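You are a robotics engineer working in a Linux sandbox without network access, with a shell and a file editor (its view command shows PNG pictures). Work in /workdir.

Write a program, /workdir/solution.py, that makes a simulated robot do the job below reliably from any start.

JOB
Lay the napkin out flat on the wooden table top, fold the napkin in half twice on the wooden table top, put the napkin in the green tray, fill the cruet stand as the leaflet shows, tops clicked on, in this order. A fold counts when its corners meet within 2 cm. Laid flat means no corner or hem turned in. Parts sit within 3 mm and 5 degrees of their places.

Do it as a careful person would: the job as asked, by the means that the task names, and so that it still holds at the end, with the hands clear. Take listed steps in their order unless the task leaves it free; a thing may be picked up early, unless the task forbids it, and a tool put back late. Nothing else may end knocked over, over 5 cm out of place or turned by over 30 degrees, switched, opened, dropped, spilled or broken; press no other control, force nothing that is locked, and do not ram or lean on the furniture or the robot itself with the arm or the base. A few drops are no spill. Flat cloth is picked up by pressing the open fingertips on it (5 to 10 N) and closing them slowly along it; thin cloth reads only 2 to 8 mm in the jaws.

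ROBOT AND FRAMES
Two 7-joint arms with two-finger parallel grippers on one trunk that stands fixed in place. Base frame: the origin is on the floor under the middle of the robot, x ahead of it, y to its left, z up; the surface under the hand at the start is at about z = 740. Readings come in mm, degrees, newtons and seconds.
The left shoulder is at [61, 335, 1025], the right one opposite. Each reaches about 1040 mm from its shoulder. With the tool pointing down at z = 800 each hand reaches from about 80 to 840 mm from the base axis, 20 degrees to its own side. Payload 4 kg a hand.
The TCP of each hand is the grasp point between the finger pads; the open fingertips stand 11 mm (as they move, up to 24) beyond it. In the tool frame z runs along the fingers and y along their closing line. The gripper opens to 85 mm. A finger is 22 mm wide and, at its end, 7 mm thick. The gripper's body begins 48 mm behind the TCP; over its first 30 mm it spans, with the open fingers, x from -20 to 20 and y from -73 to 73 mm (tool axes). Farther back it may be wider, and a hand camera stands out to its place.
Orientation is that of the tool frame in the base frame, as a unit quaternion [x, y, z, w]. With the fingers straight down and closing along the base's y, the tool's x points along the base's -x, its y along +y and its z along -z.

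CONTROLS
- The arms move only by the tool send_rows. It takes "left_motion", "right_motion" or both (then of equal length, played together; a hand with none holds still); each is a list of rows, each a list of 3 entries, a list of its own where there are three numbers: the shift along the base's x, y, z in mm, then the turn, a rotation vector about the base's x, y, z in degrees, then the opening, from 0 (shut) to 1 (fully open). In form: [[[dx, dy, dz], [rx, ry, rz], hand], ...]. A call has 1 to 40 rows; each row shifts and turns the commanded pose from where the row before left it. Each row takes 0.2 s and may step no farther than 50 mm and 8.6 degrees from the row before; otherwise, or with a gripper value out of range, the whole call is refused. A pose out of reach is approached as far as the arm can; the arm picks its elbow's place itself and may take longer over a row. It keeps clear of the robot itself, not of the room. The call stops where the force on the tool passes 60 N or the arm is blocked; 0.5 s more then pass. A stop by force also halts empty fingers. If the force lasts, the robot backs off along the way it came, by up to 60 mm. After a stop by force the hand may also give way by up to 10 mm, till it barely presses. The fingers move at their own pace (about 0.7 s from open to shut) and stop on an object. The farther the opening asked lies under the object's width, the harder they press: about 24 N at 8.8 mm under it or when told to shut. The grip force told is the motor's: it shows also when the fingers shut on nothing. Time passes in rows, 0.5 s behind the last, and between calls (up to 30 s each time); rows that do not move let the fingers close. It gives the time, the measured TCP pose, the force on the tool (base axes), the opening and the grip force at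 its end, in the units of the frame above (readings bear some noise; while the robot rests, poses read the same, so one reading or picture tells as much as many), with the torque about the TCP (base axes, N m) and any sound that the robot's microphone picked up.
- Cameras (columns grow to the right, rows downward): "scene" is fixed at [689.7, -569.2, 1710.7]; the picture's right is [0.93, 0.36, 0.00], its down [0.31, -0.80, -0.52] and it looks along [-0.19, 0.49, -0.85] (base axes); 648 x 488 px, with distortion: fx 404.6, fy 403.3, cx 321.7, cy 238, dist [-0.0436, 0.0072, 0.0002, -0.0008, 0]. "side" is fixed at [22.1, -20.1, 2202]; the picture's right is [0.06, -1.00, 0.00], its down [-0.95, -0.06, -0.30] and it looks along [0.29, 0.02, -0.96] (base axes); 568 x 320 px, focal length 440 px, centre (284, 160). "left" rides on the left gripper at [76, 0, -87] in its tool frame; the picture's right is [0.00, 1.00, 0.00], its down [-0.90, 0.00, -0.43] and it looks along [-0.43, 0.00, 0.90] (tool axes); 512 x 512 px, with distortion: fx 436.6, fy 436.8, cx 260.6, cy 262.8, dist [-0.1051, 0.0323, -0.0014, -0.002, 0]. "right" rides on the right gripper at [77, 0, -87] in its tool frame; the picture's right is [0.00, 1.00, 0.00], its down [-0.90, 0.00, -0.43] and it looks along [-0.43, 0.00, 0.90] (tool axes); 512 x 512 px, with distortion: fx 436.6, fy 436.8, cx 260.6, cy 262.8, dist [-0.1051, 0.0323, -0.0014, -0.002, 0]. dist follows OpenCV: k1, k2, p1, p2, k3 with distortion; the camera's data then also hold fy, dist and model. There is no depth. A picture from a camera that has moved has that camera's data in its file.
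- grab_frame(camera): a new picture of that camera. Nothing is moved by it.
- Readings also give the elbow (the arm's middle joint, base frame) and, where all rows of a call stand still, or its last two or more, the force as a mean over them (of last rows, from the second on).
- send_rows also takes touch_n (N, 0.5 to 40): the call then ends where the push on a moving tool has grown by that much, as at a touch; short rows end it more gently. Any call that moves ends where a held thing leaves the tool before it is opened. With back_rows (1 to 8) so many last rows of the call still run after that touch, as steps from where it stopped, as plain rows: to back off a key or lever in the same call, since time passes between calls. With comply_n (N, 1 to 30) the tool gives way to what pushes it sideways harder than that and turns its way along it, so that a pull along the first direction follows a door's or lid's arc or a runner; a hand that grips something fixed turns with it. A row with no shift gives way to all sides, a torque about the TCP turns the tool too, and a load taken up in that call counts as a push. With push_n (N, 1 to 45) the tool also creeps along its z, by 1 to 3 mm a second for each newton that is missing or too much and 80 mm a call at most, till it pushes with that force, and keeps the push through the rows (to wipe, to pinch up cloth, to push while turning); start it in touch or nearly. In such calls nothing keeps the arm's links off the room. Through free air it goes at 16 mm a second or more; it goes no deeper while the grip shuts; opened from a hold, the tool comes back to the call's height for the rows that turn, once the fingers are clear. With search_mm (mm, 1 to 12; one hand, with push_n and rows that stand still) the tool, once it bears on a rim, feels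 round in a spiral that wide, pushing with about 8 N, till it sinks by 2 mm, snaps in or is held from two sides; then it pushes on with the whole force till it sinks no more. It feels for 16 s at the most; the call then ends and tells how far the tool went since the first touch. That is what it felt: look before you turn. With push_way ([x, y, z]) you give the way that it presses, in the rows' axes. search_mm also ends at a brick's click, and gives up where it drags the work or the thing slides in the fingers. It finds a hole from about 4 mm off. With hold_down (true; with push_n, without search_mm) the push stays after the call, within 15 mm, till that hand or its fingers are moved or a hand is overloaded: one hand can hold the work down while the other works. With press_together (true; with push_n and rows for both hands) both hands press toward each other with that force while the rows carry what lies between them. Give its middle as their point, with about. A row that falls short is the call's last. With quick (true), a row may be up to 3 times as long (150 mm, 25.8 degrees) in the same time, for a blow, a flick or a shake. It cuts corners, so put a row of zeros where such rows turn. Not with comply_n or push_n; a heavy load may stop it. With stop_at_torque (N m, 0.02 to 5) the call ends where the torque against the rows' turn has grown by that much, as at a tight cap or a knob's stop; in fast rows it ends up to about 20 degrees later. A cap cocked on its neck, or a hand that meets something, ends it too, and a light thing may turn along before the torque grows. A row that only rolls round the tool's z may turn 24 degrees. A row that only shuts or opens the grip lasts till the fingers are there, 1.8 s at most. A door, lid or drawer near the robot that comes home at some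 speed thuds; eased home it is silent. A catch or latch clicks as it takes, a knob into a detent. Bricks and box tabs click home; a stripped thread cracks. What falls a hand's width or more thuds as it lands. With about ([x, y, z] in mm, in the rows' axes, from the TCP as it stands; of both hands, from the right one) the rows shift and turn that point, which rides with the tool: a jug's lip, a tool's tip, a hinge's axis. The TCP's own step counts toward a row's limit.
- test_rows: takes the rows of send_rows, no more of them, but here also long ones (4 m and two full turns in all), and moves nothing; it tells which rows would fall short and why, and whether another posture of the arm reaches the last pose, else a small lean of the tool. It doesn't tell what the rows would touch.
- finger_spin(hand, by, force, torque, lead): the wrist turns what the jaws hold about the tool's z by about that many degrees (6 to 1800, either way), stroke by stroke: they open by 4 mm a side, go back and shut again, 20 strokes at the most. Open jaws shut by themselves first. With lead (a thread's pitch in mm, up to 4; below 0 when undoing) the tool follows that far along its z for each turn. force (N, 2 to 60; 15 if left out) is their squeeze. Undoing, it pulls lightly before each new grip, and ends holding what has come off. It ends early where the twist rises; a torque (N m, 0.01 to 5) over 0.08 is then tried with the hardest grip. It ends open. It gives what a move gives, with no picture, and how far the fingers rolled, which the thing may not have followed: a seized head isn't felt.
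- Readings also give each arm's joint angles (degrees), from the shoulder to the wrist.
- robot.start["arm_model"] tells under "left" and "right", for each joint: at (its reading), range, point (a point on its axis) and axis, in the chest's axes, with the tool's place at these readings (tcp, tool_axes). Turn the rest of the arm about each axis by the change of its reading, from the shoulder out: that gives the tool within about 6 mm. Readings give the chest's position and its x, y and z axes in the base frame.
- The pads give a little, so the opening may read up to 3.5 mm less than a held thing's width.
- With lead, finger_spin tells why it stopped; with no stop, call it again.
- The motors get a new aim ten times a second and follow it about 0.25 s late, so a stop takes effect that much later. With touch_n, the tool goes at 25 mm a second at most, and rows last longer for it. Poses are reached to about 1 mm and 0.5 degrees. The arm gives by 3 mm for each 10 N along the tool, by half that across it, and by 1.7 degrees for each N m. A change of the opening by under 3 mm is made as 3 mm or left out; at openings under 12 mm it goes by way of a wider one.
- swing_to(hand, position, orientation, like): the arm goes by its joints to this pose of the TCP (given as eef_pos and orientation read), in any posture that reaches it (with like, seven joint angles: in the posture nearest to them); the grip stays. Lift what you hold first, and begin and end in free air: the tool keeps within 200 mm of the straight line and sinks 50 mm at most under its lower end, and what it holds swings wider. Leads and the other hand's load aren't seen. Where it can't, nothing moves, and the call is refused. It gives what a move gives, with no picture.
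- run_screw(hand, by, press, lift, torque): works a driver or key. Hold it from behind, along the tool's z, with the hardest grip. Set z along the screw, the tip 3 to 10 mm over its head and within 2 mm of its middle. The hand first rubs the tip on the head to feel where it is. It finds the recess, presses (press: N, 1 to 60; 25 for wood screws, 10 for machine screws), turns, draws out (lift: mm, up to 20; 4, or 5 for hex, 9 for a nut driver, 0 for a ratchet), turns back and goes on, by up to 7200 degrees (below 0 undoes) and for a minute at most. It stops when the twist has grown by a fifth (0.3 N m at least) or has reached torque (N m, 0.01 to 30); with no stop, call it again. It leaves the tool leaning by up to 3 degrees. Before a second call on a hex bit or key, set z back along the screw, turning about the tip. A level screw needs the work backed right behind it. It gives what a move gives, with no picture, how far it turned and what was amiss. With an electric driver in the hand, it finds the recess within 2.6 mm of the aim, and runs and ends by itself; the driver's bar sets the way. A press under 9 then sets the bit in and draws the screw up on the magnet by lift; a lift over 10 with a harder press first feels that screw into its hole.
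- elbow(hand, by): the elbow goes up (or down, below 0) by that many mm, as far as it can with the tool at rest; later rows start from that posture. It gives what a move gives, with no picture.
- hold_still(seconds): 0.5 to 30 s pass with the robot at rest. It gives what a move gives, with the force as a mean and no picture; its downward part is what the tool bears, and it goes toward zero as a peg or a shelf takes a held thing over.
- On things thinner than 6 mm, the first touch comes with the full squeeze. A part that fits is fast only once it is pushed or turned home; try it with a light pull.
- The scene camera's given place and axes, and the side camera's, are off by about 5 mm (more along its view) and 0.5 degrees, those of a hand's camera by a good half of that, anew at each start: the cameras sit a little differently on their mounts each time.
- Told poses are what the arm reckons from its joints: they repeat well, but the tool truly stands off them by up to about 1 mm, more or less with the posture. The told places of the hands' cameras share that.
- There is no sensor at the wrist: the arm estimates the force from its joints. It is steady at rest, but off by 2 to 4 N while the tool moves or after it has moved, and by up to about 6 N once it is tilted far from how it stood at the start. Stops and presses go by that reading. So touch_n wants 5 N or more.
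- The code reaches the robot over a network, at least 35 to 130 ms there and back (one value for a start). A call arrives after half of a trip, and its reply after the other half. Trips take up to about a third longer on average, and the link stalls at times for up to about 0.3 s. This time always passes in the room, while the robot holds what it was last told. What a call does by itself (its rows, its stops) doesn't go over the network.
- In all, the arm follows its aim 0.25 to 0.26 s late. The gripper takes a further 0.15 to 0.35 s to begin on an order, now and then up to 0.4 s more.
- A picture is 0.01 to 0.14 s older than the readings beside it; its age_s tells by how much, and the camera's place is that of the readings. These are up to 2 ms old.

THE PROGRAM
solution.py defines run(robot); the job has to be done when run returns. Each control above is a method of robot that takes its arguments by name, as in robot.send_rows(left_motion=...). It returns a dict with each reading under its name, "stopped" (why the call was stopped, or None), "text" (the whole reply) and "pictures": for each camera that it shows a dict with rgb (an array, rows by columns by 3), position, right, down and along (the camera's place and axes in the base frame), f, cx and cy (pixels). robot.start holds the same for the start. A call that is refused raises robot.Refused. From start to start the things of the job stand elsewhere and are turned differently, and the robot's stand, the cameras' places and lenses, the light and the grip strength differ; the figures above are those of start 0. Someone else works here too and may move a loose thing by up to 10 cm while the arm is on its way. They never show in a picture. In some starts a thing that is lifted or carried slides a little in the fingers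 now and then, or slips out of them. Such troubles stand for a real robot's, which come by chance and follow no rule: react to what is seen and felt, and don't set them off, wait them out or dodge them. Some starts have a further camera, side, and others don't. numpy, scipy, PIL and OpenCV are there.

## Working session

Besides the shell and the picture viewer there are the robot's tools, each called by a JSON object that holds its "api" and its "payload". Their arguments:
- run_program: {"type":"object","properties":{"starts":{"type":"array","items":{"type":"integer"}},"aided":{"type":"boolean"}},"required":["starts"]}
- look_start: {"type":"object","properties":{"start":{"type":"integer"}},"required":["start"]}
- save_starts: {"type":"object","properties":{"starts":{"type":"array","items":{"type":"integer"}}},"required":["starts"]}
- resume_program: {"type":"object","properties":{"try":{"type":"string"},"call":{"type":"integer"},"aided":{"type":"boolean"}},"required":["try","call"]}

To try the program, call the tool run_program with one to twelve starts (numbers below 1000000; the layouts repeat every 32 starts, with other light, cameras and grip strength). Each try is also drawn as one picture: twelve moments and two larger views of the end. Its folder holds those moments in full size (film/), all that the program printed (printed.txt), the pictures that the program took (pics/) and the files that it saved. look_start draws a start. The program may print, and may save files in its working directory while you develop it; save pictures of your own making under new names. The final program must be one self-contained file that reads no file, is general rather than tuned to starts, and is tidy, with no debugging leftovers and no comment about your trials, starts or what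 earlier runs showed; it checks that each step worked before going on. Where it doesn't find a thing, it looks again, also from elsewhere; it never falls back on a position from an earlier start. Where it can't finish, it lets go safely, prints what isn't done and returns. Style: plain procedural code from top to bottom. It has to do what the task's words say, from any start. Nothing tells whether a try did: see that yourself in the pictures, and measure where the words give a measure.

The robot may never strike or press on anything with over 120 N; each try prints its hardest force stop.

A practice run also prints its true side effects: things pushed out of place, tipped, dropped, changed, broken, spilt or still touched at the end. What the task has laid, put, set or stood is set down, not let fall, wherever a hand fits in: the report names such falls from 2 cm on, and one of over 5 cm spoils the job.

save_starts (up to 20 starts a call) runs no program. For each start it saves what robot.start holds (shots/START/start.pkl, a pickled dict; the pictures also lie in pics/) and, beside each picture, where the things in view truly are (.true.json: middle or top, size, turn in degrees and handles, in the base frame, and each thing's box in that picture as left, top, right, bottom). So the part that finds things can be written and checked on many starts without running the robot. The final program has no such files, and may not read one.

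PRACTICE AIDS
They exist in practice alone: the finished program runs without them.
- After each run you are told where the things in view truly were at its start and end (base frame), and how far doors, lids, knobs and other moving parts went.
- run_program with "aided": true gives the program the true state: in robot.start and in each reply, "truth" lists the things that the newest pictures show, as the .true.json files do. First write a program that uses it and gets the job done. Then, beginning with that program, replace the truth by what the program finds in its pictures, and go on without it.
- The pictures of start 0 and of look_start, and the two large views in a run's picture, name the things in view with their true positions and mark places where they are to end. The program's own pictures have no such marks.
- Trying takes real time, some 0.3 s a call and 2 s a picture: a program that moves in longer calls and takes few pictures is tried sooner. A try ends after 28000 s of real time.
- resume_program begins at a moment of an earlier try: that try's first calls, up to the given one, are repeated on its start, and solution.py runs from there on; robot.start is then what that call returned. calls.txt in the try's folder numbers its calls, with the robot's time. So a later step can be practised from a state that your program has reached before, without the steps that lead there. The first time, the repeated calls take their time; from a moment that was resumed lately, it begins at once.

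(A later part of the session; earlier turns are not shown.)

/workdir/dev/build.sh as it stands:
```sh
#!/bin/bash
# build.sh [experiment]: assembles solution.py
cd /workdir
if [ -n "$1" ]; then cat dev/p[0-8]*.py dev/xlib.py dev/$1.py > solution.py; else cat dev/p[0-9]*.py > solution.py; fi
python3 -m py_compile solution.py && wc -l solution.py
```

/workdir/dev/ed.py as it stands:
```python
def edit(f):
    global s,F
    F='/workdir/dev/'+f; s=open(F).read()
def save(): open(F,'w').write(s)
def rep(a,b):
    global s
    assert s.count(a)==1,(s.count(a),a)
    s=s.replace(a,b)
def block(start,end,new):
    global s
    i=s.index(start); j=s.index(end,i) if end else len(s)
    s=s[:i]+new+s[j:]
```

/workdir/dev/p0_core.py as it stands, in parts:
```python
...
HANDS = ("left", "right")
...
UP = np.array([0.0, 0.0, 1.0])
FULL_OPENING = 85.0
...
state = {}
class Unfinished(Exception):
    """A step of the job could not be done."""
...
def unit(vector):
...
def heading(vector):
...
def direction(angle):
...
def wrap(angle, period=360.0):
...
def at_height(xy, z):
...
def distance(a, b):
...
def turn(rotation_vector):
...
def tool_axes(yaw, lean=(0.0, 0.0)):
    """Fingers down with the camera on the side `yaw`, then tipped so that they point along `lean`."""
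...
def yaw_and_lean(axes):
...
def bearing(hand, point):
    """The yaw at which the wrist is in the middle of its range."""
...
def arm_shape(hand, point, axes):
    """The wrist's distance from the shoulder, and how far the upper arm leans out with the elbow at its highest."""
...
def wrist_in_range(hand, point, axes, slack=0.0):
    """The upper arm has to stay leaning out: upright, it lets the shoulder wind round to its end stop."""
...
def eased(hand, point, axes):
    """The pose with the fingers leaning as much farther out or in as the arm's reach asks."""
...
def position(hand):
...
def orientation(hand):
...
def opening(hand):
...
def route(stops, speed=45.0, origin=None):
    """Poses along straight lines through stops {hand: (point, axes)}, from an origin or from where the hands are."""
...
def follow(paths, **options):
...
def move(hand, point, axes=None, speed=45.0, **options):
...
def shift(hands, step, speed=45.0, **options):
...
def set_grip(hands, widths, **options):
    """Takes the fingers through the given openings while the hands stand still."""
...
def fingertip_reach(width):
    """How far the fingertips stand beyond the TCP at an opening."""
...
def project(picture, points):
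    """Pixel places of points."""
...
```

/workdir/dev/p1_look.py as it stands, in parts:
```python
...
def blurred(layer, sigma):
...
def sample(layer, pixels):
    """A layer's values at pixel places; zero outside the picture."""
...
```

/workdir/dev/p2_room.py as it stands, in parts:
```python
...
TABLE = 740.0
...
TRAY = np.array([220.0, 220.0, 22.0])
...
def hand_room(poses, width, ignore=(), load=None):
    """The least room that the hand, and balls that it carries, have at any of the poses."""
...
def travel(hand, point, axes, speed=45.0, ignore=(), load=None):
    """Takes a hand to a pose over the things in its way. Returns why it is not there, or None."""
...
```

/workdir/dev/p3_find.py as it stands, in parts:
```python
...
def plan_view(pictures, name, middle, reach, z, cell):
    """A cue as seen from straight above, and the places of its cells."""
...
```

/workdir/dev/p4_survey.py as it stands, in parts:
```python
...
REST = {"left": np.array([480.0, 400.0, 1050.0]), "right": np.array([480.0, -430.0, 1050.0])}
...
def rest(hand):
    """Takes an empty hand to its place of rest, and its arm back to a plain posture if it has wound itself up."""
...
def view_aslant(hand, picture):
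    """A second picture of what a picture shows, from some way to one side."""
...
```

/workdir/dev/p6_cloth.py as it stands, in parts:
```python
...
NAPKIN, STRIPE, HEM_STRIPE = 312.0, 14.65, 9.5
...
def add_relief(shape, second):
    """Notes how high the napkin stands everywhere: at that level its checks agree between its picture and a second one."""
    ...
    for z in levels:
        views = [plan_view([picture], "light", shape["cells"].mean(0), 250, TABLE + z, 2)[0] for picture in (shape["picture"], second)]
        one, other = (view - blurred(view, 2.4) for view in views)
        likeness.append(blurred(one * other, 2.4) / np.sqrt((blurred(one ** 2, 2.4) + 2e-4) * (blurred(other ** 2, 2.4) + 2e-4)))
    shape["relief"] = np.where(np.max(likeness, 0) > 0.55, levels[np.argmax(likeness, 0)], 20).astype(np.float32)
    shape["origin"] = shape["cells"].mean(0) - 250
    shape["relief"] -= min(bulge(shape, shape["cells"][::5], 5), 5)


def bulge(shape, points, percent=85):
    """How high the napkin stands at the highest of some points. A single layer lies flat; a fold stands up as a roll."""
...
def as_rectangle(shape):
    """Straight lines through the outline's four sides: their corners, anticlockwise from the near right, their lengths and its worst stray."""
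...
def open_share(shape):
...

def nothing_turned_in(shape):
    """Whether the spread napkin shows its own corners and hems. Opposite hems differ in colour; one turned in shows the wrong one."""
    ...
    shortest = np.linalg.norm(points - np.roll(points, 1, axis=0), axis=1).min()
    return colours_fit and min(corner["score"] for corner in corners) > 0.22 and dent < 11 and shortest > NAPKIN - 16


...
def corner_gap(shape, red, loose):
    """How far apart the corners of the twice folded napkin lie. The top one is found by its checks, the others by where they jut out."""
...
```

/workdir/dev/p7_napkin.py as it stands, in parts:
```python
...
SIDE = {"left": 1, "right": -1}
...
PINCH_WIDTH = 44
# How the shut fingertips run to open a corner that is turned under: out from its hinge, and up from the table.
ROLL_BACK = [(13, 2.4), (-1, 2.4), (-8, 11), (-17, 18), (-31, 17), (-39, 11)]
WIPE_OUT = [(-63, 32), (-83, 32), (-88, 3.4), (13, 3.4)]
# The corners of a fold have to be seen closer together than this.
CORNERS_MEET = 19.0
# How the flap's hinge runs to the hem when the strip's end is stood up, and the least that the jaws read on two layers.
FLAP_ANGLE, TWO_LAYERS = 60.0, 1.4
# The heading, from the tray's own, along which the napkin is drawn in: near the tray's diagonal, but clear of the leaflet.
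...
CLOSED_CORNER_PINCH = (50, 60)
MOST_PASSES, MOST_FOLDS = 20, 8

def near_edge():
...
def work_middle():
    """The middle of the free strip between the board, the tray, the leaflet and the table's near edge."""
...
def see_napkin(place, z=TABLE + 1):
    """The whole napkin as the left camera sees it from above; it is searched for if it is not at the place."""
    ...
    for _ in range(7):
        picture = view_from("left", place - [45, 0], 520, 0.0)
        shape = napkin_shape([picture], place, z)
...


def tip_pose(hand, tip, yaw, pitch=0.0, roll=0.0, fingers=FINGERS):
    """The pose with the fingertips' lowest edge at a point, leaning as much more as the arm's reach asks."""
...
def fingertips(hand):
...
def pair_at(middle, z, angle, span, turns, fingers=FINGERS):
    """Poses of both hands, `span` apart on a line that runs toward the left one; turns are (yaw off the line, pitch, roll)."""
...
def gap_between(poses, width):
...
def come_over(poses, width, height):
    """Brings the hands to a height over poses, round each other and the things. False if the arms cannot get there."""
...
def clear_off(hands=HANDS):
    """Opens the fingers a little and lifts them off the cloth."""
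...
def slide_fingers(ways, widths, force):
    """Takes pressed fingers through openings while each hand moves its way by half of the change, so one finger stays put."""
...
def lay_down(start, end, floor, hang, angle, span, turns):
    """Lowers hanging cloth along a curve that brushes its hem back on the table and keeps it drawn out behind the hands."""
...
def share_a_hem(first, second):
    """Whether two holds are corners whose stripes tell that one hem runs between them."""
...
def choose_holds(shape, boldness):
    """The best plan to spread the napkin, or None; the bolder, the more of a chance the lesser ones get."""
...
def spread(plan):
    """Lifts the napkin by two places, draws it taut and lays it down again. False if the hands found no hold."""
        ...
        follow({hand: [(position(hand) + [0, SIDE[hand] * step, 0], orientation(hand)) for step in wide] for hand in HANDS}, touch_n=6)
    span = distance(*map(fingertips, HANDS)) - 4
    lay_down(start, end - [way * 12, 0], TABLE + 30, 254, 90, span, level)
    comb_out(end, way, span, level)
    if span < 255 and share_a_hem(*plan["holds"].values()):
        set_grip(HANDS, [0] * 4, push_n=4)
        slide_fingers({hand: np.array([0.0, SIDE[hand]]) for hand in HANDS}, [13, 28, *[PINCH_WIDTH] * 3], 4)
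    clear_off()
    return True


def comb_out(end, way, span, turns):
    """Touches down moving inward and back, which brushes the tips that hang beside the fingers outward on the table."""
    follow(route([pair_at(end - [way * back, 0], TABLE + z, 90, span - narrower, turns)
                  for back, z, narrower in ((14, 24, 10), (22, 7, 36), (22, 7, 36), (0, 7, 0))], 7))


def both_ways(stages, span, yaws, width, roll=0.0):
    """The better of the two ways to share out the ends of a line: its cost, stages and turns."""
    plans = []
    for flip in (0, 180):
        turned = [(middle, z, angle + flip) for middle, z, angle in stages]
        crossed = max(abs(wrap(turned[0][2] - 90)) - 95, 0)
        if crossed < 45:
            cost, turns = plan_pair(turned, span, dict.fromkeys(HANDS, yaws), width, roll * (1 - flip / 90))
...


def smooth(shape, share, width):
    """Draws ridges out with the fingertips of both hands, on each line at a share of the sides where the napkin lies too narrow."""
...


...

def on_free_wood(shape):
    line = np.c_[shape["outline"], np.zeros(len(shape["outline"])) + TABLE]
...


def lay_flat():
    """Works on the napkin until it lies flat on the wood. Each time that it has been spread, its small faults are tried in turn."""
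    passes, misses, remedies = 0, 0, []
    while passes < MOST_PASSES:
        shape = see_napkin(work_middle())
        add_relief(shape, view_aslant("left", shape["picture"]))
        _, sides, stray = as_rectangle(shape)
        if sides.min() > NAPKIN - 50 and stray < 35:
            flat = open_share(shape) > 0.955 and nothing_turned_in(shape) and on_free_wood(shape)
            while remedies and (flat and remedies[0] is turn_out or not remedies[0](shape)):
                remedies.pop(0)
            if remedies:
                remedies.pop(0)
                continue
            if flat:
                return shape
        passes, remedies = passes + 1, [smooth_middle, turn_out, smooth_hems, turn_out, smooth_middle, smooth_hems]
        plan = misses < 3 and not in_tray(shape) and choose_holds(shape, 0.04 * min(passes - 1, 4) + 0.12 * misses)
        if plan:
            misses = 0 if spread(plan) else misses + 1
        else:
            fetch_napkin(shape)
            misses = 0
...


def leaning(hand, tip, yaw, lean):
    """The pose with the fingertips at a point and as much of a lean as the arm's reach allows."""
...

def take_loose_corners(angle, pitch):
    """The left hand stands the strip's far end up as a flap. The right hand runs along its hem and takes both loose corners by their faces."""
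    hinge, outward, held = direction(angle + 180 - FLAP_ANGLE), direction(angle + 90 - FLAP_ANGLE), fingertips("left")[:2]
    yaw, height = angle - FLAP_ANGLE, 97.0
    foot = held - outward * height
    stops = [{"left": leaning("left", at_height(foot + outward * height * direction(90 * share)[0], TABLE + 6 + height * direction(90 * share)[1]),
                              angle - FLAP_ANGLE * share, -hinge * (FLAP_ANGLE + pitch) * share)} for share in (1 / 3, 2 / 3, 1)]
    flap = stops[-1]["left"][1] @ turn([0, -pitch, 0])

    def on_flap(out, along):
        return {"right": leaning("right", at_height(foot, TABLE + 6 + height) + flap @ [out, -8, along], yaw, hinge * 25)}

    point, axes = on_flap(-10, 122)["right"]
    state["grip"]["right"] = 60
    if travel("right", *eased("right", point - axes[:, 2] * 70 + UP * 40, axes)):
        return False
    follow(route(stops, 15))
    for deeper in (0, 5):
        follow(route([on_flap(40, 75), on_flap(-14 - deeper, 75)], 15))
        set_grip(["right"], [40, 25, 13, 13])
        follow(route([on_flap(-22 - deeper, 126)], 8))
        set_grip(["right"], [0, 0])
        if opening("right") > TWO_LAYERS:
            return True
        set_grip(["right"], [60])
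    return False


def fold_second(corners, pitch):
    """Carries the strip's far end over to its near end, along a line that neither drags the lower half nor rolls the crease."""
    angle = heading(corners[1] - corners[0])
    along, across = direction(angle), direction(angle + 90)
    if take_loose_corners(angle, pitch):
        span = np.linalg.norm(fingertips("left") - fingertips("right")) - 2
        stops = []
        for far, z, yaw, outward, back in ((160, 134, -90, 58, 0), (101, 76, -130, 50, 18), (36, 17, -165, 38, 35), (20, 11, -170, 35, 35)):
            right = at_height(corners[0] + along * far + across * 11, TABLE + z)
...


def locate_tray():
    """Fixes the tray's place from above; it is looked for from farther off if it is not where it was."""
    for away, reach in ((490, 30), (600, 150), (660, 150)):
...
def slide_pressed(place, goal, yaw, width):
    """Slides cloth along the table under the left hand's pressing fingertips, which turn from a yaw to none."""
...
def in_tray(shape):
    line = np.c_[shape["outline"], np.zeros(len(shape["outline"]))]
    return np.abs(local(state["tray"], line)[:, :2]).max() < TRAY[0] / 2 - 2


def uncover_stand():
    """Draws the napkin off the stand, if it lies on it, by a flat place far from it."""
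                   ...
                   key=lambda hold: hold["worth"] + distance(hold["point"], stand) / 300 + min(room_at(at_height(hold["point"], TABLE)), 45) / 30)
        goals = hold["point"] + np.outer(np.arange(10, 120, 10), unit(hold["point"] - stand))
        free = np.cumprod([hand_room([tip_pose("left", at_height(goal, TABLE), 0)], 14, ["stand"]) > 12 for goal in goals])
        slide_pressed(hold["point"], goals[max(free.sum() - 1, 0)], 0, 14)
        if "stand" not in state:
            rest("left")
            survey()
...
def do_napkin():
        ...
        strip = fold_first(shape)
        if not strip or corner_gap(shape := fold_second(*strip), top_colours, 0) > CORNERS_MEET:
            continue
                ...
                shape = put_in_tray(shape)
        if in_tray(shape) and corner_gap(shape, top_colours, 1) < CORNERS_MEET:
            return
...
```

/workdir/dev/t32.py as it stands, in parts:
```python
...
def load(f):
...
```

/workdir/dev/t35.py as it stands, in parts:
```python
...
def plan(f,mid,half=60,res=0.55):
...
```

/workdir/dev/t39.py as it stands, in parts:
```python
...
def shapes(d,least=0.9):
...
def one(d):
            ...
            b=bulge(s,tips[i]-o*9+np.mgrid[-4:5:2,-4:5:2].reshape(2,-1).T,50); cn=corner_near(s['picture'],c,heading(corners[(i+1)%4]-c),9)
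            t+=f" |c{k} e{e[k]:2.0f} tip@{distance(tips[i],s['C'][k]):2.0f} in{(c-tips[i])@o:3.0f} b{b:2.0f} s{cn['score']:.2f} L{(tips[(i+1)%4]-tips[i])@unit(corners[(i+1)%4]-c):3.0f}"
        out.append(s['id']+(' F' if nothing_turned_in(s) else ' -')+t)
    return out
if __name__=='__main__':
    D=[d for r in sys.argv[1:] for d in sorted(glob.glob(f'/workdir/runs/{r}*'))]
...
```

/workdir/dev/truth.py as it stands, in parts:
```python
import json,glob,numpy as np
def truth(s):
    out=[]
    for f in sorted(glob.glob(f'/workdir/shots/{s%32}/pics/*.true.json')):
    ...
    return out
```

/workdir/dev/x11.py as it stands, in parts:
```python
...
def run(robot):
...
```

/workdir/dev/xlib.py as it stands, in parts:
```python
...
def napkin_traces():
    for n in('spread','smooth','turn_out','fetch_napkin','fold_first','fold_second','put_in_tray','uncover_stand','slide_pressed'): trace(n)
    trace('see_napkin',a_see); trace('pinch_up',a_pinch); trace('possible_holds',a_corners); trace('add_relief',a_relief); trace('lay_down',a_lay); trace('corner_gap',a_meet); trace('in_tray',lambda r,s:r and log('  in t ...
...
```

```bash
cd /workdir/dev; cat > /tmp/e.py <<'EOF'
exec(open('/workdir/dev/ed.py').read())
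edit('p6_cloth.py')
rep('''        views = [plan_view([picture], "light", shape["cells"].mean(0), 250, TABLE + z, 2)[0] for picture in (shape["picture"], second)]
        one, other = (view - blurred(view, 2.4) for view in views)
''','''        views = [plan_view([picture], "light", shape["cells"].mean(0), 250, TABLE + z, 2) for picture in (shape["picture"], second)]
        one, other = (view - blurred(view, 2.4) for view, _ in views)
''')
rep('''    shape["relief"] -= min(bulge(shape, shape["cells"][::5], 5), 5)
''','''    shape["relief"] -= min(bulge(shape, shape["cells"][::5], 5), 5)
    seen = sample(second["clear"], project(second, views[0][1] - UP * levels[-1]))
    shape["relief"][ndimage.minimum_filter(seen, 9) < 0.5] = 3
''')
rep('''def nothing_turned_in(shape):''','''def free_tips(shape):
    """For each corner of the spread napkin, its tip if that is pointed and lies flat on the table, or else None."""
    corners, line, tips = as_rectangle(shape)[0], shape["outline"], []
    for corner in corners:
        outward = unit(corner - corners.mean(0))
        index = np.argmax(line @ outward)
        ahead, behind = (unit(line[(index + step) % len(line)] - line[index]) for step in (15, -15))
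        height = bulge(shape, line[index] - outward * 9 + np.mgrid[-4:5:2, -4:5:2].reshape(2, -1).T, 50)
        tips.append(line[index] if ahead @ behind > direction(122)[0] and height < 9 else None)
    return tips


def nothing_turned_in(shape, deepest_dent):''')
rep("dent < 11 and shortest","dent < deepest_dent and shortest")
save()
edit('p7_napkin.py')
block("# How the shut fingertips run","# The corners of a fold","")
rep('''# The corners of a fold have to be seen closer together than this.
CORNERS_MEET = 19.0''','''# The corners of a fold have to be seen closer together than this on the table, and in the tray, where it lies less level.
CORNERS_MEET = (19.0, 23.0)''')
rep("FLAP_ANGLE, TWO_LAYERS = 60.0, 1.4","FLAP_ANGLE, TWO_LAYERS = 60.0, 1.75")
rep("MOST_PASSES, MOST_FOLDS = 20, 8","MOST_PASSES, MOST_FOLDS = 14, 4")
block("    span = distance(*map(fingertips, HANDS)) - 4\n","def both_ways",'''    span = distance(*map(fingertips, HANDS)) - 4
    cramped = max(180 - span, 0)
    level = {hand: level[hand] - [0, 0, SIDE[hand] * cramped / 10] for hand in HANDS}
    lay_down(start + [cramped * (way > 0), 0], end, TABLE + 30, 254, 90, span, level)
    comb_out(end, way, span, level, 185 < span < 255 and share_a_hem(*plan["holds"].values()))
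    clear_off()
    return True


def comb_out(end, way, span, turns, by_corners):
    """Touches down moving inward and back, which brushes the tips that hang beside the fingers outward on the table.

    Then it takes up the slack. Corners are pressed down for that, and the opening fingers draw their pleats out.
    """
    stops = [(2, 24, 10), (10, 7, 36), (10, 7, 36), (10, 3, 38) if by_corners else (0, 7, 0)]
    follow(route([pair_at(end - [way * back, 0], TABLE + z, 90, span - narrower, turns) for back, z, narrower in stops], 7))
    if by_corners:
        set_grip(HANDS, [0] * 4, push_n=6)
        follow({hand: [(position(hand) + [0, SIDE[hand] * step, 0], orientation(hand)) for step in (6, 12, 18)] for hand in HANDS}, push_n=5)
        slide_fingers({hand: np.array([0.0, SIDE[hand]]) for hand in HANDS}, [13, 23, 33, 33, 33], 5)


''')
block("def smooth(shape, share, width):","def on_free_wood",'''def draw_apart(first, second, width, by):
    """Presses the fingertips of both hands on two places of the cloth and draws them apart. False if they cannot get there."""
    middle, span = (first + second) / 2, distance(first, second)
    _, ((_, _, angle),), turns = both_ways([(middle, TABLE, heading(second - first))], span, (0, 180), width)
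    over, on = (pair_at(middle, TABLE + up, angle, span - narrower, turns, fingertip_reach(width)) for up, narrower in ((20, 14), (4, 0)))
    if not come_over(over, width, 25):
        return False
    follow(route([over, on], 10))
    set_grip(HANDS, [width] * 4, push_n=6)
    step = at_height(direction(angle), 0) * by / 10
    follow({hand: [(position(hand) + SIDE[hand] * step * count, orientation(hand)) for count in range(1, 6)] for hand in HANDS}, push_n=5)
    shift(HANDS, UP * 45, 25)
    return True


def smooth(shape):
    """Draws ridges out with open fingers, on two lines along each thread, where the napkin lies too narrow. False if none was drawn."""
    corners, line, pulls = as_rectangle(shape)[0], shape["outline"], 0
    for turns, share in ((0, 0.3), (0, 0.7), (1, 0.3), (1, 0.7)):
        first, second, third, fourth = np.roll(corners, turns, axis=0)
        start, end = first + (second - first) * share, fourth + (third - fourth) * share
        middle, way = (start + end) / 2, unit(end - start)
        frame = np.array([way, [-way[1], way[0]]])
        along, aside = ((line - middle) @ frame.T).T
        ends = [np.mean([along[np.argmin(np.abs(aside - finger) + 999 * (along * sense < 0))] for finger in (-42, 42)]) - 6 * sense
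                for sense in (1, -1)]
        under = [middle + (np.mgrid[-4:3:3, -4:5:4].reshape(2, -1).T * np.sign(end) + [end, finger]) @ frame for end in ends for finger in (-45, 45)]
        slack = NAPKIN - 12 - (ends[0] - ends[1])
        if slack > 7 and max(bulge(shape, patch, 50) for patch in under) < 8:
            pulls += draw_apart(middle + way * ends[0], middle + way * ends[1], FULL_OPENING, slack + 4)
    return pulls > 0


def pull_tips(shape):
    """Draws the pleats out of the hem that lies the most too short, by the tips at its ends. False if there is none."""
    corners, tips, hems = as_rectangle(shape)[0], free_tips(shape), []
    for first, second in ((3, 0), (0, 1), (1, 2), (2, 3)):
        if tips[first] is not None and tips[second] is not None:
            along = unit(corners[second] - corners[first])
            inward = direction(heading(along) + 90) * 9
            hems.append((NAPKIN - (tips[second] - tips[first]) @ along, tips[first] + inward + along * 2, tips[second] + inward - along * 2))
    slack, first, second = max(hems, key=lambda hem: hem[0], default=(0, None, None))
    return slack > 12 and draw_apart(first, second, 0.0, slack + 3)


''')
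block("def lay_flat():","        plan = misses < 3",'''def lay_flat():
    """Works on the napkin until it lies flat on the wood: it is spread and smoothed, and spread anew if that is not enough."""
    passes, misses, remedies = 0, 0, []
    while True:
        shape = see_napkin(work_middle())
        add_relief(shape, view_aslant("left", shape["picture"]))
        _, sides, stray = as_rectangle(shape)
        if sides.min() > NAPKIN - 50 and stray < 35:
            while remedies and not remedies[0](shape):
                remedies.pop(0)
            if remedies:
                remedies.pop(0)
                continue
            if open_share(shape) > 0.955 and nothing_turned_in(shape, 11 if passes < 4 else 15) and on_free_wood(shape):
                return shape
        if passes == MOST_PASSES:
            raise Unfinished("the napkin could not be laid flat")
        passes, remedies = passes + 1, [smooth, pull_tips, pull_tips, pull_tips, smooth, pull_tips]
''')
rep('''            misses = 0
    raise Unfinished("the napkin could not be laid flat")
''','''            misses = 0
''')
block("def take_loose_corners","def fold_second",'''def take_loose_corners(angle, pitch):
    """The left hand stands the strip's far end up as a flap. The right hand runs along its hem and takes both loose corners by their faces.

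    Till its hem is in the jaws the flap leans outward, so that the upper layer rests on the lower one.
    """
    hinge, outward, height = direction(angle + 180 - FLAP_ANGLE), direction(angle + 90 - FLAP_ANGLE), 97.0
    foot = at_height(fingertips("left")[:2] - outward * height, TABLE + 6)
    flat, low, high, upright = (
        leaning("left", foot + height * at_height(outward * direction(90 * share)[0], direction(90 * share)[1]),
                angle - FLAP_ANGLE * share, -hinge * (FLAP_ANGLE + pitch) * share) for share in (0.05, 0.3, 0.55, 1))

    def on_flap(tilt, out, along):
        tilted = turn(at_height(hinge, 0) * tilt)
        tip = foot + tilted @ (UP * height + upright[1] @ turn([0, -pitch, 0]) @ [out, -8, along])
        return {"left": (foot + tilted @ (upright[0] - foot), tilted @ upright[1]), "right": leaning("right", tip, angle - FLAP_ANGLE, hinge * 25)}

    point, axes = on_flap(0, -10, 122)["right"]
    waiting = eased("right", point - axes[:, 2] * 70 + UP * 40, axes)
    state["grip"]["right"] = 60
    if travel("right", *waiting):
        return False
    for tilt, deeper in ((16, 0), (28, 4), (8, 4)):
        follow(route([{"left": pose} for pose in (low, high, on_flap(tilt, 0, 0)["left"])], 15))
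        follow(route([on_flap(tilt, 40, 75), on_flap(tilt, -14 - deeper, 75)], 15))
        set_grip(["right"], [40, 25, 13, 13])
        follow(route([on_flap(0, -22 - deeper, 126)], 8))
        set_grip(["right"], [0, 0])
        if opening("right") > TWO_LAYERS:
            return True
        set_grip(["right"], [60])
        move("right", *waiting, speed=15)
        follow(route([{"left": pose} for pose in (high, low, flat)], 15))
    return False


''')
block('''        goals = hold["point"] + np.outer(np.arange(10, 120''','''        if "stand" not in state:
            rest("left")''','''        away = heading(hold["point"] - stand)
        runs = [(free_run(hold["point"], direction(away + aside)), aside) for aside in range(-75, 76, 25)]
        length, aside = max(runs, key=lambda run: (run[0] + 1) * direction(run[1] * 0.8)[0])
        slide_pressed(hold["point"], hold["point"] + direction(away + aside) * length, 0, 14)
''')
rep('''def uncover_stand():''','''def free_run(place, way):
    """How far the left hand can slide cloth from a place before it meets a thing or nears the table's edge."""
    for length in range(10, 130, 10):
        goal = at_height(place + way * length, TABLE)
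        if goal[0] < min(place[0], near_edge() + 70) or hand_room([tip_pose("left", goal, 0)], 14, ["stand"]) < 12:
            break
    return length - 10


def uncover_stand():''')
rep("top_colours, 0) > CORNERS_MEET:","top_colours, 0) > CORNERS_MEET[0]:")
rep('''        if in_tray(shape) and corner_gap(shape, top_colours, 1) < CORNERS_MEET:''','''        locate_tray()
        if in_tray(shape) and corner_gap(shape, top_colours, 1) < CORNERS_MEET[1]:''')
rep("max() < TRAY[0] / 2 - 2\n","max() < TRAY[0] / 2 + 3\n")
save()
edit('xlib.py')
rep("'spread','smooth','turn_out','fetch_napkin'","'spread','draw_apart','fetch_napkin'")
save()
EOF
python3 /tmp/e.py && ./build.sh; python3 - <<'EOF'
import re
s=open('/workdir/dev/t39.py').read()
s=s.replace('''t+=f" |c{k} e{e[k]:2.0f} tip@{distance(tips[i],s['C'][k]):2.0f} in{(c-tips[i])@o:3.0f} b{b:2.0f} s{cn['score']:.2f} L{(tips[(i+1)%4]-tips[i])@unit(corners[(i+1)%4]-c):3.0f}"''','''j=np.argmax(line@o); a,bb=(unit(line[(j+q)%len(line)]-line[j]) for q in (15,-15)); A=np.degrees(np.arccos(a@bb)); at=distance(tips[i],s['C'][k]); ok=FT[i] is not None
            if ok!=(at<10) or 115<A<130: t+=f" |c{k} e{e[k]:2.0f} tip@{at:2.0f} b{b:2.0f} A{A:.0f} {ok}"''').replace("t=''","t=''; FT=free_tips(s)").replace("nothing_turned_in(s)","nothing_turned_in(s,11)").replace("out.append(s['id']","t and out.append(s['id']")
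open('/workdir/dev/t39.py','w').write(s)
EOF
time python3 t39.py 071_start48[025] 071_start492 081_start51[258] 081_start52[013] 2>&1 | cut -c1-200
```

```text
2213 solution.py

482:017 0.92 - |c1 e 3 tip@ 3 b17 A97 False
482:020 0.94 - |c3 e37 tip@ 7 b15 A104 False |c1 e 4 tip@ 2 b11 A96 False
482:025 0.92 - |c1 e35 tip@ 6 b 6 A146 False
482:037 0.97 F |c0 e14 tip@ 4 b10 A105 False
485:014 0.91 - |c0 e16 tip@ 8 b 8 A122 True |c3 e20 tip@ 4 b 3 A119 True
485:020 0.95 - |c0 e 4 tip@ 3 b25 A97 False
485:023 0.96 F |c0 e 4 tip@ 8 b24 A113 False
492:012 0.95 - |c3 e28 tip@ 4 b 8 A132 False
492:014 0.98 - |c3 e20 tip@ 5 b 8 A135 False
492:021 0.99 - |c3 e18 tip@23 b 5 A127 False
492:024 0.98 - |c3 e20 tip@23 b 5 A122 False
492:027 0.99 - |c3 e21 tip@20 b 5 A123 False
492:029 0.95 - |c3 e10 tip@ 3 b 6 A133 False |c2 e32 tip@ 5 b10 A95 False
492:031 0.96 - |c3 e 8 tip@ 3 b 7 A134 False |c2 e24 tip@ 6 b13 A116 False
492:034 0.97 - |c3 e 7 tip@19 b 8 A56 True |c2 e 6 tip@ 9 b 6 A132 False
492:037 0.98 - |c3 e16 tip@ 4 b 7 A145 False
492:043 0.98 - |c2 e 2 tip@ 1 b11 A70 False
512:016 0.98 F |c1 e 2 tip@ 2 b39 A96 False
512:018 0.98 F |c1 e 7 tip@ 2 b46 A96 False
515:014 0.93 - |c0 e27 tip@ 4 b22 A102 False
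515:016 0.97 F |c0 e 2 tip@ 9 b20 A119 False
515:018 0.98 F |c0 e 2 tip@10 b25 A113 False
515:041 0.95 - |c3 e50 tip@38 b 1 A129 False |c1 e18 tip@ 4 b 4 A117 True
515:043 0.94 - |c2 e 6 tip@ 7 b27 A110 False
515:045 0.97 - |c2 e 0 tip@ 5 b28 A107 False
518:013 0.94 - |c2 e 8 tip@ 7 b11 A108 False
518:038 0.94 - |c3 e23 tip@10 b-2 A155 False
518:042 0.95 - |c3 e13 tip@ 9 b 4 A143 False
518:044 0.94 - |c2 e57 tip@28 b 8 A112 True |c3 e12 tip@ 7 b 3 A147 False
520:015 0.98 - |c0 e 4 tip@ 9 b 7 A123 False
520:044 0.96 - |c3 e44 tip@31 b14 A129 False
520:047 0.98 - |c3 e41 tip@24 b15 A121 False
520:050 0.97 - |c3 e40 tip@24 b14 A121 False |c1 e 1 tip@ 3 b35 A100 False
521:021 0.93 - |c2 e 5 tip@ 2 b11 A100 False |c3 e38 tip@ 9 b12 A99 False
521:025 0.98 - |c3 e32 tip@16 b 7 A128 False
521:027 0.99 - |c3 e32 tip@16 b 5 A124 False
521:030 0.99 - |c2 e 3 tip@12 b 6 A111 True |c3 e31 tip@16 b 8 A122 False
521:034 0.94 - |c2 e57 tip@29 b 3 A116 True |c3 e 8 tip@ 2 b 7 A119 True
521:036 0.95 - |c2 e60 tip@28 b10 A115 False |c3 e 6 tip@ 1 b 3 A120 True
521:038 0.93 - |c2 e 2 tip@ 3 b19 A102 False |c3 e11 tip@ 2 b11 A126 False
521:040 0.98 F |c2 e 3 tip@ 6 b22 A114 False |c3 e 7 tip@ 2 b 8 A122 True
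521:042 0.98 F |c2 e 3 tip@ 3 b21 A106 False |c1 e 3 tip@ 4 b 2 A115 True |c3 e13 tip@ 2 b 9 A121 True
523:012 0.95 - |c3 e38 tip@ 8 b 5 A146 False
523:014 0.97 - |c3 e32 tip@ 7 b 3 A118 True
523:016 0.97 F |c3 e19 tip@ 8 b 2 A137 False
real	0m51.180s
user	1m30.666s
sys	0m3.644s
```

```bash
cd /workdir; python3 dev/mont.py view/a.png 6 0.62 runs/081_start512/h016.png runs/081_start512/x016*.png runs/081_start512/x017*.png runs/081_start515/h016.png runs/081_start515/x016*.png runs/081_start515/x017*.png runs/081_start521/h040.png runs/081_start521/x040*.png runs/081_start521/x041*.png runs/071_start485/h020.png runs/071_start485/x020*.png runs/071_start485/x021*.png
```

```text
(no output)
```

View /workdir/view/a.png

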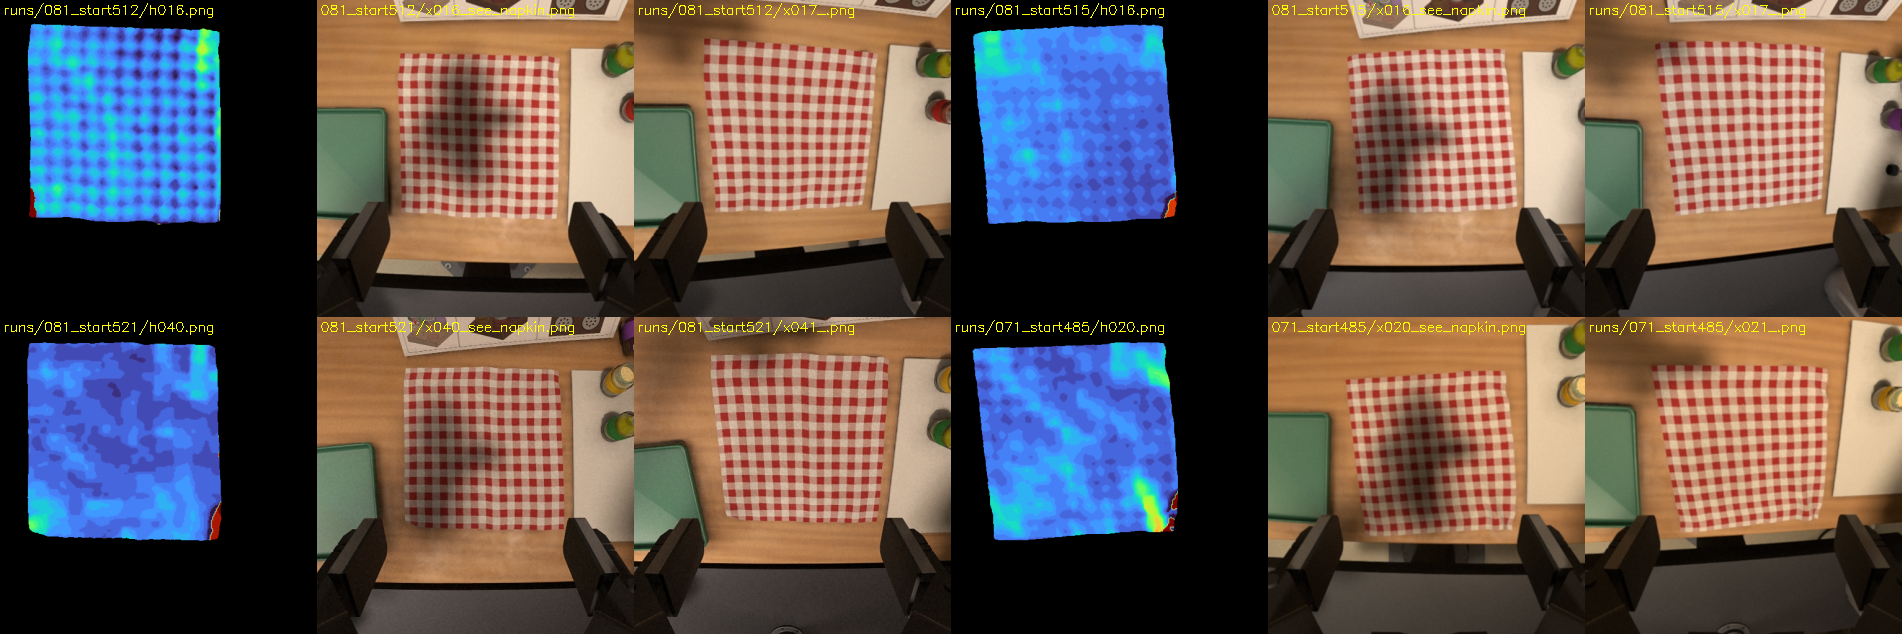

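```bash
cd /workdir/dev; cat > /tmp/e.py <<'EOF'
exec(open('/workdir/dev/ed.py').read())
edit('p6_cloth.py')
rep('''    seen = sample(second["clear"], project(second, views[0][1] - UP * levels[-1]))
    shape["relief"][ndimage.minimum_filter(seen, 9) < 0.5] = 3
''','''    for picture in (shape["picture"], second):
        seen = sample(picture["clear"], project(picture, views[0][1] - UP * levels[-1]))
        shape["relief"][ndimage.minimum_filter(seen, 17) < 0.5] = 3
''')
save()
edit('p7_napkin.py')
rep("place - [45, 0], 520","place - [68, 0], 520")
save()
EOF
python3 /tmp/e.py; cat > x12.py <<'EOF'
def run(robot):
    xinit(robot); napkin_traces(); globals().update(MOST_FOLDS=2)
    f=choose_holds
    def capped(*a):
        if state['reply']['clock']>CAP: raise Unfinished('time cap')
        return f(*a)
    globals()['choose_holds']=capped
    h=fold_first
    def first(*a):
        if state['reply']['clock']>CAP+30: raise Unfinished('time cap')
        return h(*a)
    globals()['fold_first']=first
    after('take_loose_corners',lambda:peek('taken',('right',)))
    sg=set_grip
    def grip(hands,widths,**o):
        if list(widths)==[40,25,13,13]: peek('straddle',('right',))
        return sg(hands,widths,**o)
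    globals()['set_grip']=grip
    if guarded(first_look) and guarded(clear_work_area): guarded(do_napkin)
CAP=370
EOF
./build.sh x12; cat mock.py | head -30
```

```text
2341 solution.py
import v,sys,traceback,pickle
from v import *
G=v.__dict__
class Robot:
    class Refused(Exception): pass
    def __init__(s,n):
        s.start=pickle.load(open(f'/workdir/shots/{n}/start.pkl','rb')); s.t=0; s.bad=[]
        s.P={h:np.array(s.start[h+'_eef_pos']) for h in HANDS}; s.A={h:Rotation.from_quat(s.start[h+'_orientation']).as_matrix() for h in HANDS}; s.o={h:85. for h in HANDS}; s.held=None
        rng=np.random.default_rng(n); s.T={}; cnt={}
        for t in truth(n):
            if 'centre' not in t: continue
            c=np.array(t['centre']); nm=t['name']
            if nm=='cruet leaflet': y=t['yaw']+90; s.T['leaflet']={'foot':at_height(c[:2]-direction(y)*96,740),'yaw':y,'score':1}
            elif nm in('cruet stand','white serving board','green tray'): s.T[nm.split()[-1]]={'foot':c-UP*t['size'][2]/2,'yaw':t['yaw']+90,'score':1}
            elif nm in KINDS or nm in('pourer','shaker top'):
                if nm not in KINDS: k=nm.split()[-1]; cnt[k]=cnt.get(k,0)+1; nm=('first ' if cnt[k]==1 else 'second ')+k
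                h=rng.uniform(0,360); tl=np.radians(t['tilt']); ax=np.r_[direction(h)*np.sin(tl),np.cos(tl)]
                s.T[nm]={'foot':c-ax*height_of(nm)/2,'axis':ax,'score':1}
        s.T.setdefault('leaflet',{'foot':at_height(s.T['board']['foot'][:2]+[205,190],740),'yaw':-4,'score':1})
    def reply(s,stop=None):
        r={'stopped':stop,'text':'heard: snap','clock':s.t}
        for h in HANDS:
            r.update({h+'_eef_pos':s.P[h].copy(),h+'_orientation':Rotation.from_matrix(s.A[h]).as_quat(),h+'_opening':s.o[h],h+'_elbow':[0,0,2000]})
            m=s.start['arm_model'][h]; sense=-np.sign(np.dot(m['axis'][6],m['tool_axes'][2]))
            r[h+'_joint angles']=[0]*6+[sense*wrap(yaw_and_lean(s.A[h])[0]-bearing(h,s.P[h]))]
        return r
    def test_rows(s,**k): return {'text':'ok'}
    def elbow(s,**k): return s.reply()
    def hold_still(s,seconds): return s.reply()
    def send_rows(s,**k):
```

```bash
cd /workdir/dev; cat > t40.py <<'EOF'
import v
from t39 import *
import pickle
G=v.__dict__
class R:
    class Refused(Exception): pass
    def __init__(s):
        s.start=pickle.load(open('/workdir/shots/8/start.pkl','rb')); s.P={h:REST[h].copy() for h in HANDS}; s.A={h:tool_axes(0) for h in HANDS}; s.o={h:85. for h in HANDS}; s.t=0; s.shut=1.6
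    def reply(s):
        r={'stopped':None,'text':'','clock':s.t}
        for h in HANDS:
            r.update({h+'_eef_pos':s.P[h].copy(),h+'_orientation':Rotation.from_matrix(s.A[h]).as_quat(),h+'_opening':max(s.o[h],s.shut),h+'_elbow':[0,0,2000]})
            m=s.start['arm_model'][h]; sense=-np.sign(np.dot(m['axis'][6],m['tool_axes'][2])); r[h+'_joint angles']=[0,10,0,80,0,80]+[sense*wrap(yaw_and_lean(s.A[h])[0]-bearing(h,s.P[h]))]
        return r
    def test_rows(s,**k): return {'text':''}
    def elbow(s,**k): return s.reply()
    def send_rows(s,**k):
        for h in HANDS:
            for d,w,o in k.get(h+'_motion',[]):
                assert np.linalg.norm(d)<=50 and np.linalg.norm(w)<=8.6; s.P[h]=s.P[h]+d; s.A[h]=turn(w)@s.A[h]; s.o[h]=o*85
                if not wrist_in_range(h,s.P[h],s.A[h],8): print('   range',h,s.P[h].round(),arm_shape(h,s.P[h],s.A[h]))
        s.t+=0.2*len(next(iter(k.values())))+0.5
        if V: print(f'{s.t:.1f}',*(f"{h[0]}{(s.P[h]+s.A[h][:,2]*24).round()} y{yaw_and_lean(s.A[h])[0]:.0f} l{yaw_and_lean(s.A[h])[1].round()} o{s.o[h]:.0f}" for h in HANDS),f"gap {gap_between({h:(s.P[h],s.A[h]) for h in HANDS},s.o['right']):.0f}")
        return s.reply()
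def setup():
    r=R(); state.update(robot=r,reply=r.reply(),grip={h:85. for h in HANDS},clicks=0,random=np.random.default_rng(0),placed=[]); return r
V=1
if __name__=='__main__':
  S=shapes('/workdir/runs/081_start520'); s=next(S); s=next(S); r=setup()
  print('smooth',smooth(s)); print('tips',pull_tips(s)); print(s['C'])
  print('spread'); spread(choose_holds(s,0)); print([free_run(np.array([450.,0]),direction(a)) for a in range(0,360,45)])
  r.P['left']=np.array([650,90,770.]); r.A['left']=tool_axes(0); r.P['right']=np.array([450,-100,1000.]); r.A['right']=tool_axes(0); state['reply']=r.reply(); state['grip']['left']=0; r.shut=1.6
  print('flap'); print(take_loose_corners(0,0))
EOF
python3 t40.py 2>&1 | cut -c1-170 | head -64
```

```text
smooth False
3.3 l[645. 122. 785.] y93 l[0. 0.] o0 r[ 662. -154.  785.] y93 l[0. 0.] o0 gap 120
4.8 l[645. 129. 744.] y93 l[0. 0.] o0 r[ 662. -161.  744.] y93 l[0. 0.] o0 gap 134
6.1 l[645. 129. 744.] y93 l[0. 0.] o0 r[ 662. -161.  744.] y93 l[0. 0.] o0 gap 134
7.6 l[644. 139. 744.] y93 l[0. 0.] o0 r[ 663. -171.  744.] y93 l[0. 0.] o0 gap 155
8.5 l[644. 139. 789.] y93 l[0. 0.] o0 r[ 663. -171.  789.] y93 l[0. 0.] o0 gap 155
tips True
[[ 376. -206.  741.]
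 [ 347.  102.  741.]
 [ 656.  134.  741.]
 [ 672. -170.  741.]]
spread
11.6 l[367.  68. 790.] y6 l[0. 0.] o44 r[ 385. -166.  790.] y7 l[0. 0.] o44 gap 113
13.3 l[367.  68. 746.] y6 l[0. 0.] o44 r[ 385. -166.  746.] y7 l[0. 0.] o44 gap 113
15.2 l[367.  68. 746.] y6 l[0. 0.] o44 r[ 385. -166.  746.] y7 l[0. 0.] o44 gap 113
16.7 l[367.  68. 746.] y6 l[0. 0.] o0 r[ 385. -166.  746.] y7 l[0. 0.] o0 gap 113
17.6 l[367.  68. 758.] y6 l[0. 0.] o0 r[ 385. -166.  758.] y7 l[0. 0.] o0 gap 113
20.5 l[ 497.   74. 1075.] y0 l[0. 0.] o0 r[ 497. -131. 1075.] y-0 l[0. 0.] o0 gap 83
23.2 l[ 497.  107. 1075.] y0 l[0. 0.] o0 r[ 497. -164. 1075.] y-0 l[0. 0.] o0 gap 149
25.9 l[ 708.  105. 1056.] y0 l[11. -4.] o0 r[ 708. -162. 1056.] y0 l[10.  3.] o0 gap 156
32.0 l[320. 105. 776.] y0 l[ 0. -0.] o0 r[ 320. -162.  776.] y0 l[0. 0.] o0 gap 145
34.5 l[320. 105. 747.] y0 l[ 0. -0.] o0 r[ 320. -162.  747.] y0 l[0. 0.] o0 gap 145
35.4 l[320. 105. 747.] y0 l[ 0. -0.] o24 r[ 320. -162.  747.] y0 l[0. 0.] o24 gap 145
36.7 l[320. 105. 837.] y0 l[ 0. -0.] o24 r[ 320. -162.  837.] y0 l[0. 0.] o24 gap 145
[110, 110, 110, 110, 90, 110, 110, 110]
flap
39.0 l[650.  90. 746.] y0 l[0. 0.] o24 r[638. -67. 877.] y-60 l[-13.  22.] o60 gap 86
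42.5 l[589.  55. 839.] y-51 l[ 22. -57.] o0 r[638. -67. 877.] y-60 l[-13.  22.] o60 gap 129
44.8 l[589.  55. 839.] y-51 l[ 22. -57.] o0 r[613.   2. 789.] y-60 l[-13.  22.] o60 gap 62
46.1 l[589.  55. 839.] y-51 l[ 22. -57.] o0 r[613.   2. 789.] y-60 l[-13.  22.] o13 gap 56
48.0 l[566.  42. 843.] y-60 l[ 30. -52.] o0 r[622. -39. 761.] y-60 l[-12.  22.] o13 gap 105
48.9 l[566.  42. 843.] y-60 l[ 30. -52.] o0 r[622. -39. 761.] y-60 l[-12.  22.] o0 gap 105
49.6 l[566.  42. 843.] y-60 l[ 30. -52.] o0 r[622. -39. 761.] y-60 l[-12.  22.] o60 gap 110
51.9 l[566.  42. 843.] y-60 l[ 30. -52.] o0 r[638. -67. 877.] y-60 l[-12.  22.] o60 gap 129
55.4 l[650.  90. 754.] y-3 l[ 2. -3.] o0 r[638. -67. 877.] y-60 l[-12.  22.] o60 gap 87
58.7 l[605.  64. 832.] y-44 l[ 16. -62.] o0 r[638. -67. 877.] y-60 l[-12.  22.] o60 gap 129
61.2 l[605.  64. 832.] y-44 l[ 16. -62.] o0 r[618.   7. 781.] y-60 l[-12.  22.] o60 gap 61
62.5 l[605.  64. 832.] y-44 l[ 16. -62.] o0 r[618.   7. 781.] y-60 l[-12.  22.] o13 gap 55
64.4 l[566.  42. 843.] y-60 l[ 30. -52.] o0 r[621. -38. 757.] y-60 l[-12.  22.] o13 gap 104
65.3 l[566.  42. 843.] y-60 l[ 30. -52.] o0 r[621. -38. 757.] y-60 l[-12.  22.] o0 gap 104
66.0 l[566.  42. 843.] y-60 l[ 30. -52.] o0 r[621. -38. 757.] y-60 l[-12.  22.] o60 gap 109
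68.3 l[566.  42. 843.] y-60 l[ 30. -52.] o0 r[638. -67. 877.] y-60 l[-12.  22.] o60 gap 129
71.8 l[650.  90. 754.] y-3 l[ 2. -3.] o0 r[638. -67. 877.] y-60 l[-12.  22.] o60 gap 87
75.1 l[578.  48. 842.] y-55 l[ 26. -54.] o0 r[638. -67. 877.] y-60 l[-12.  22.] o60 gap 128
77.4 l[578.  48. 842.] y-55 l[ 26. -54.] o0 r[606.   0. 788.] y-60 l[-12.  22.] o60 gap 61
78.7 l[578.  48. 842.] y-55 l[ 26. -54.] o0 r[606.   0. 788.] y-60 l[-12.  22.] o13 gap 56
80.6 l[566.  42. 843.] y-60 l[ 30. -52.] o0 r[621. -38. 757.] y-60 l[-12.  22.] o13 gap 104
81.5 l[566.  42. 843.] y-60 l[ 30. -52.] o0 r[621. -38. 757.] y-60 l[-12.  22.] o0 gap 104
82.2 l[566.  42. 843.] y-60 l[ 30. -52.] o0 r[621. -38. 757.] y-60 l[-12.  22.] o60 gap 109
84.5 l[566.  42. 843.] y-60 l[ 30. -52.] o0 r[638. -67. 877.] y-60 l[-12.  22.] o60 gap 129
88.0 l[650.  90. 754.] y-3 l[ 2. -3.] o0 r[638. -67. 877.] y-60 l[-12.  22.] o60 gap 87
False
```

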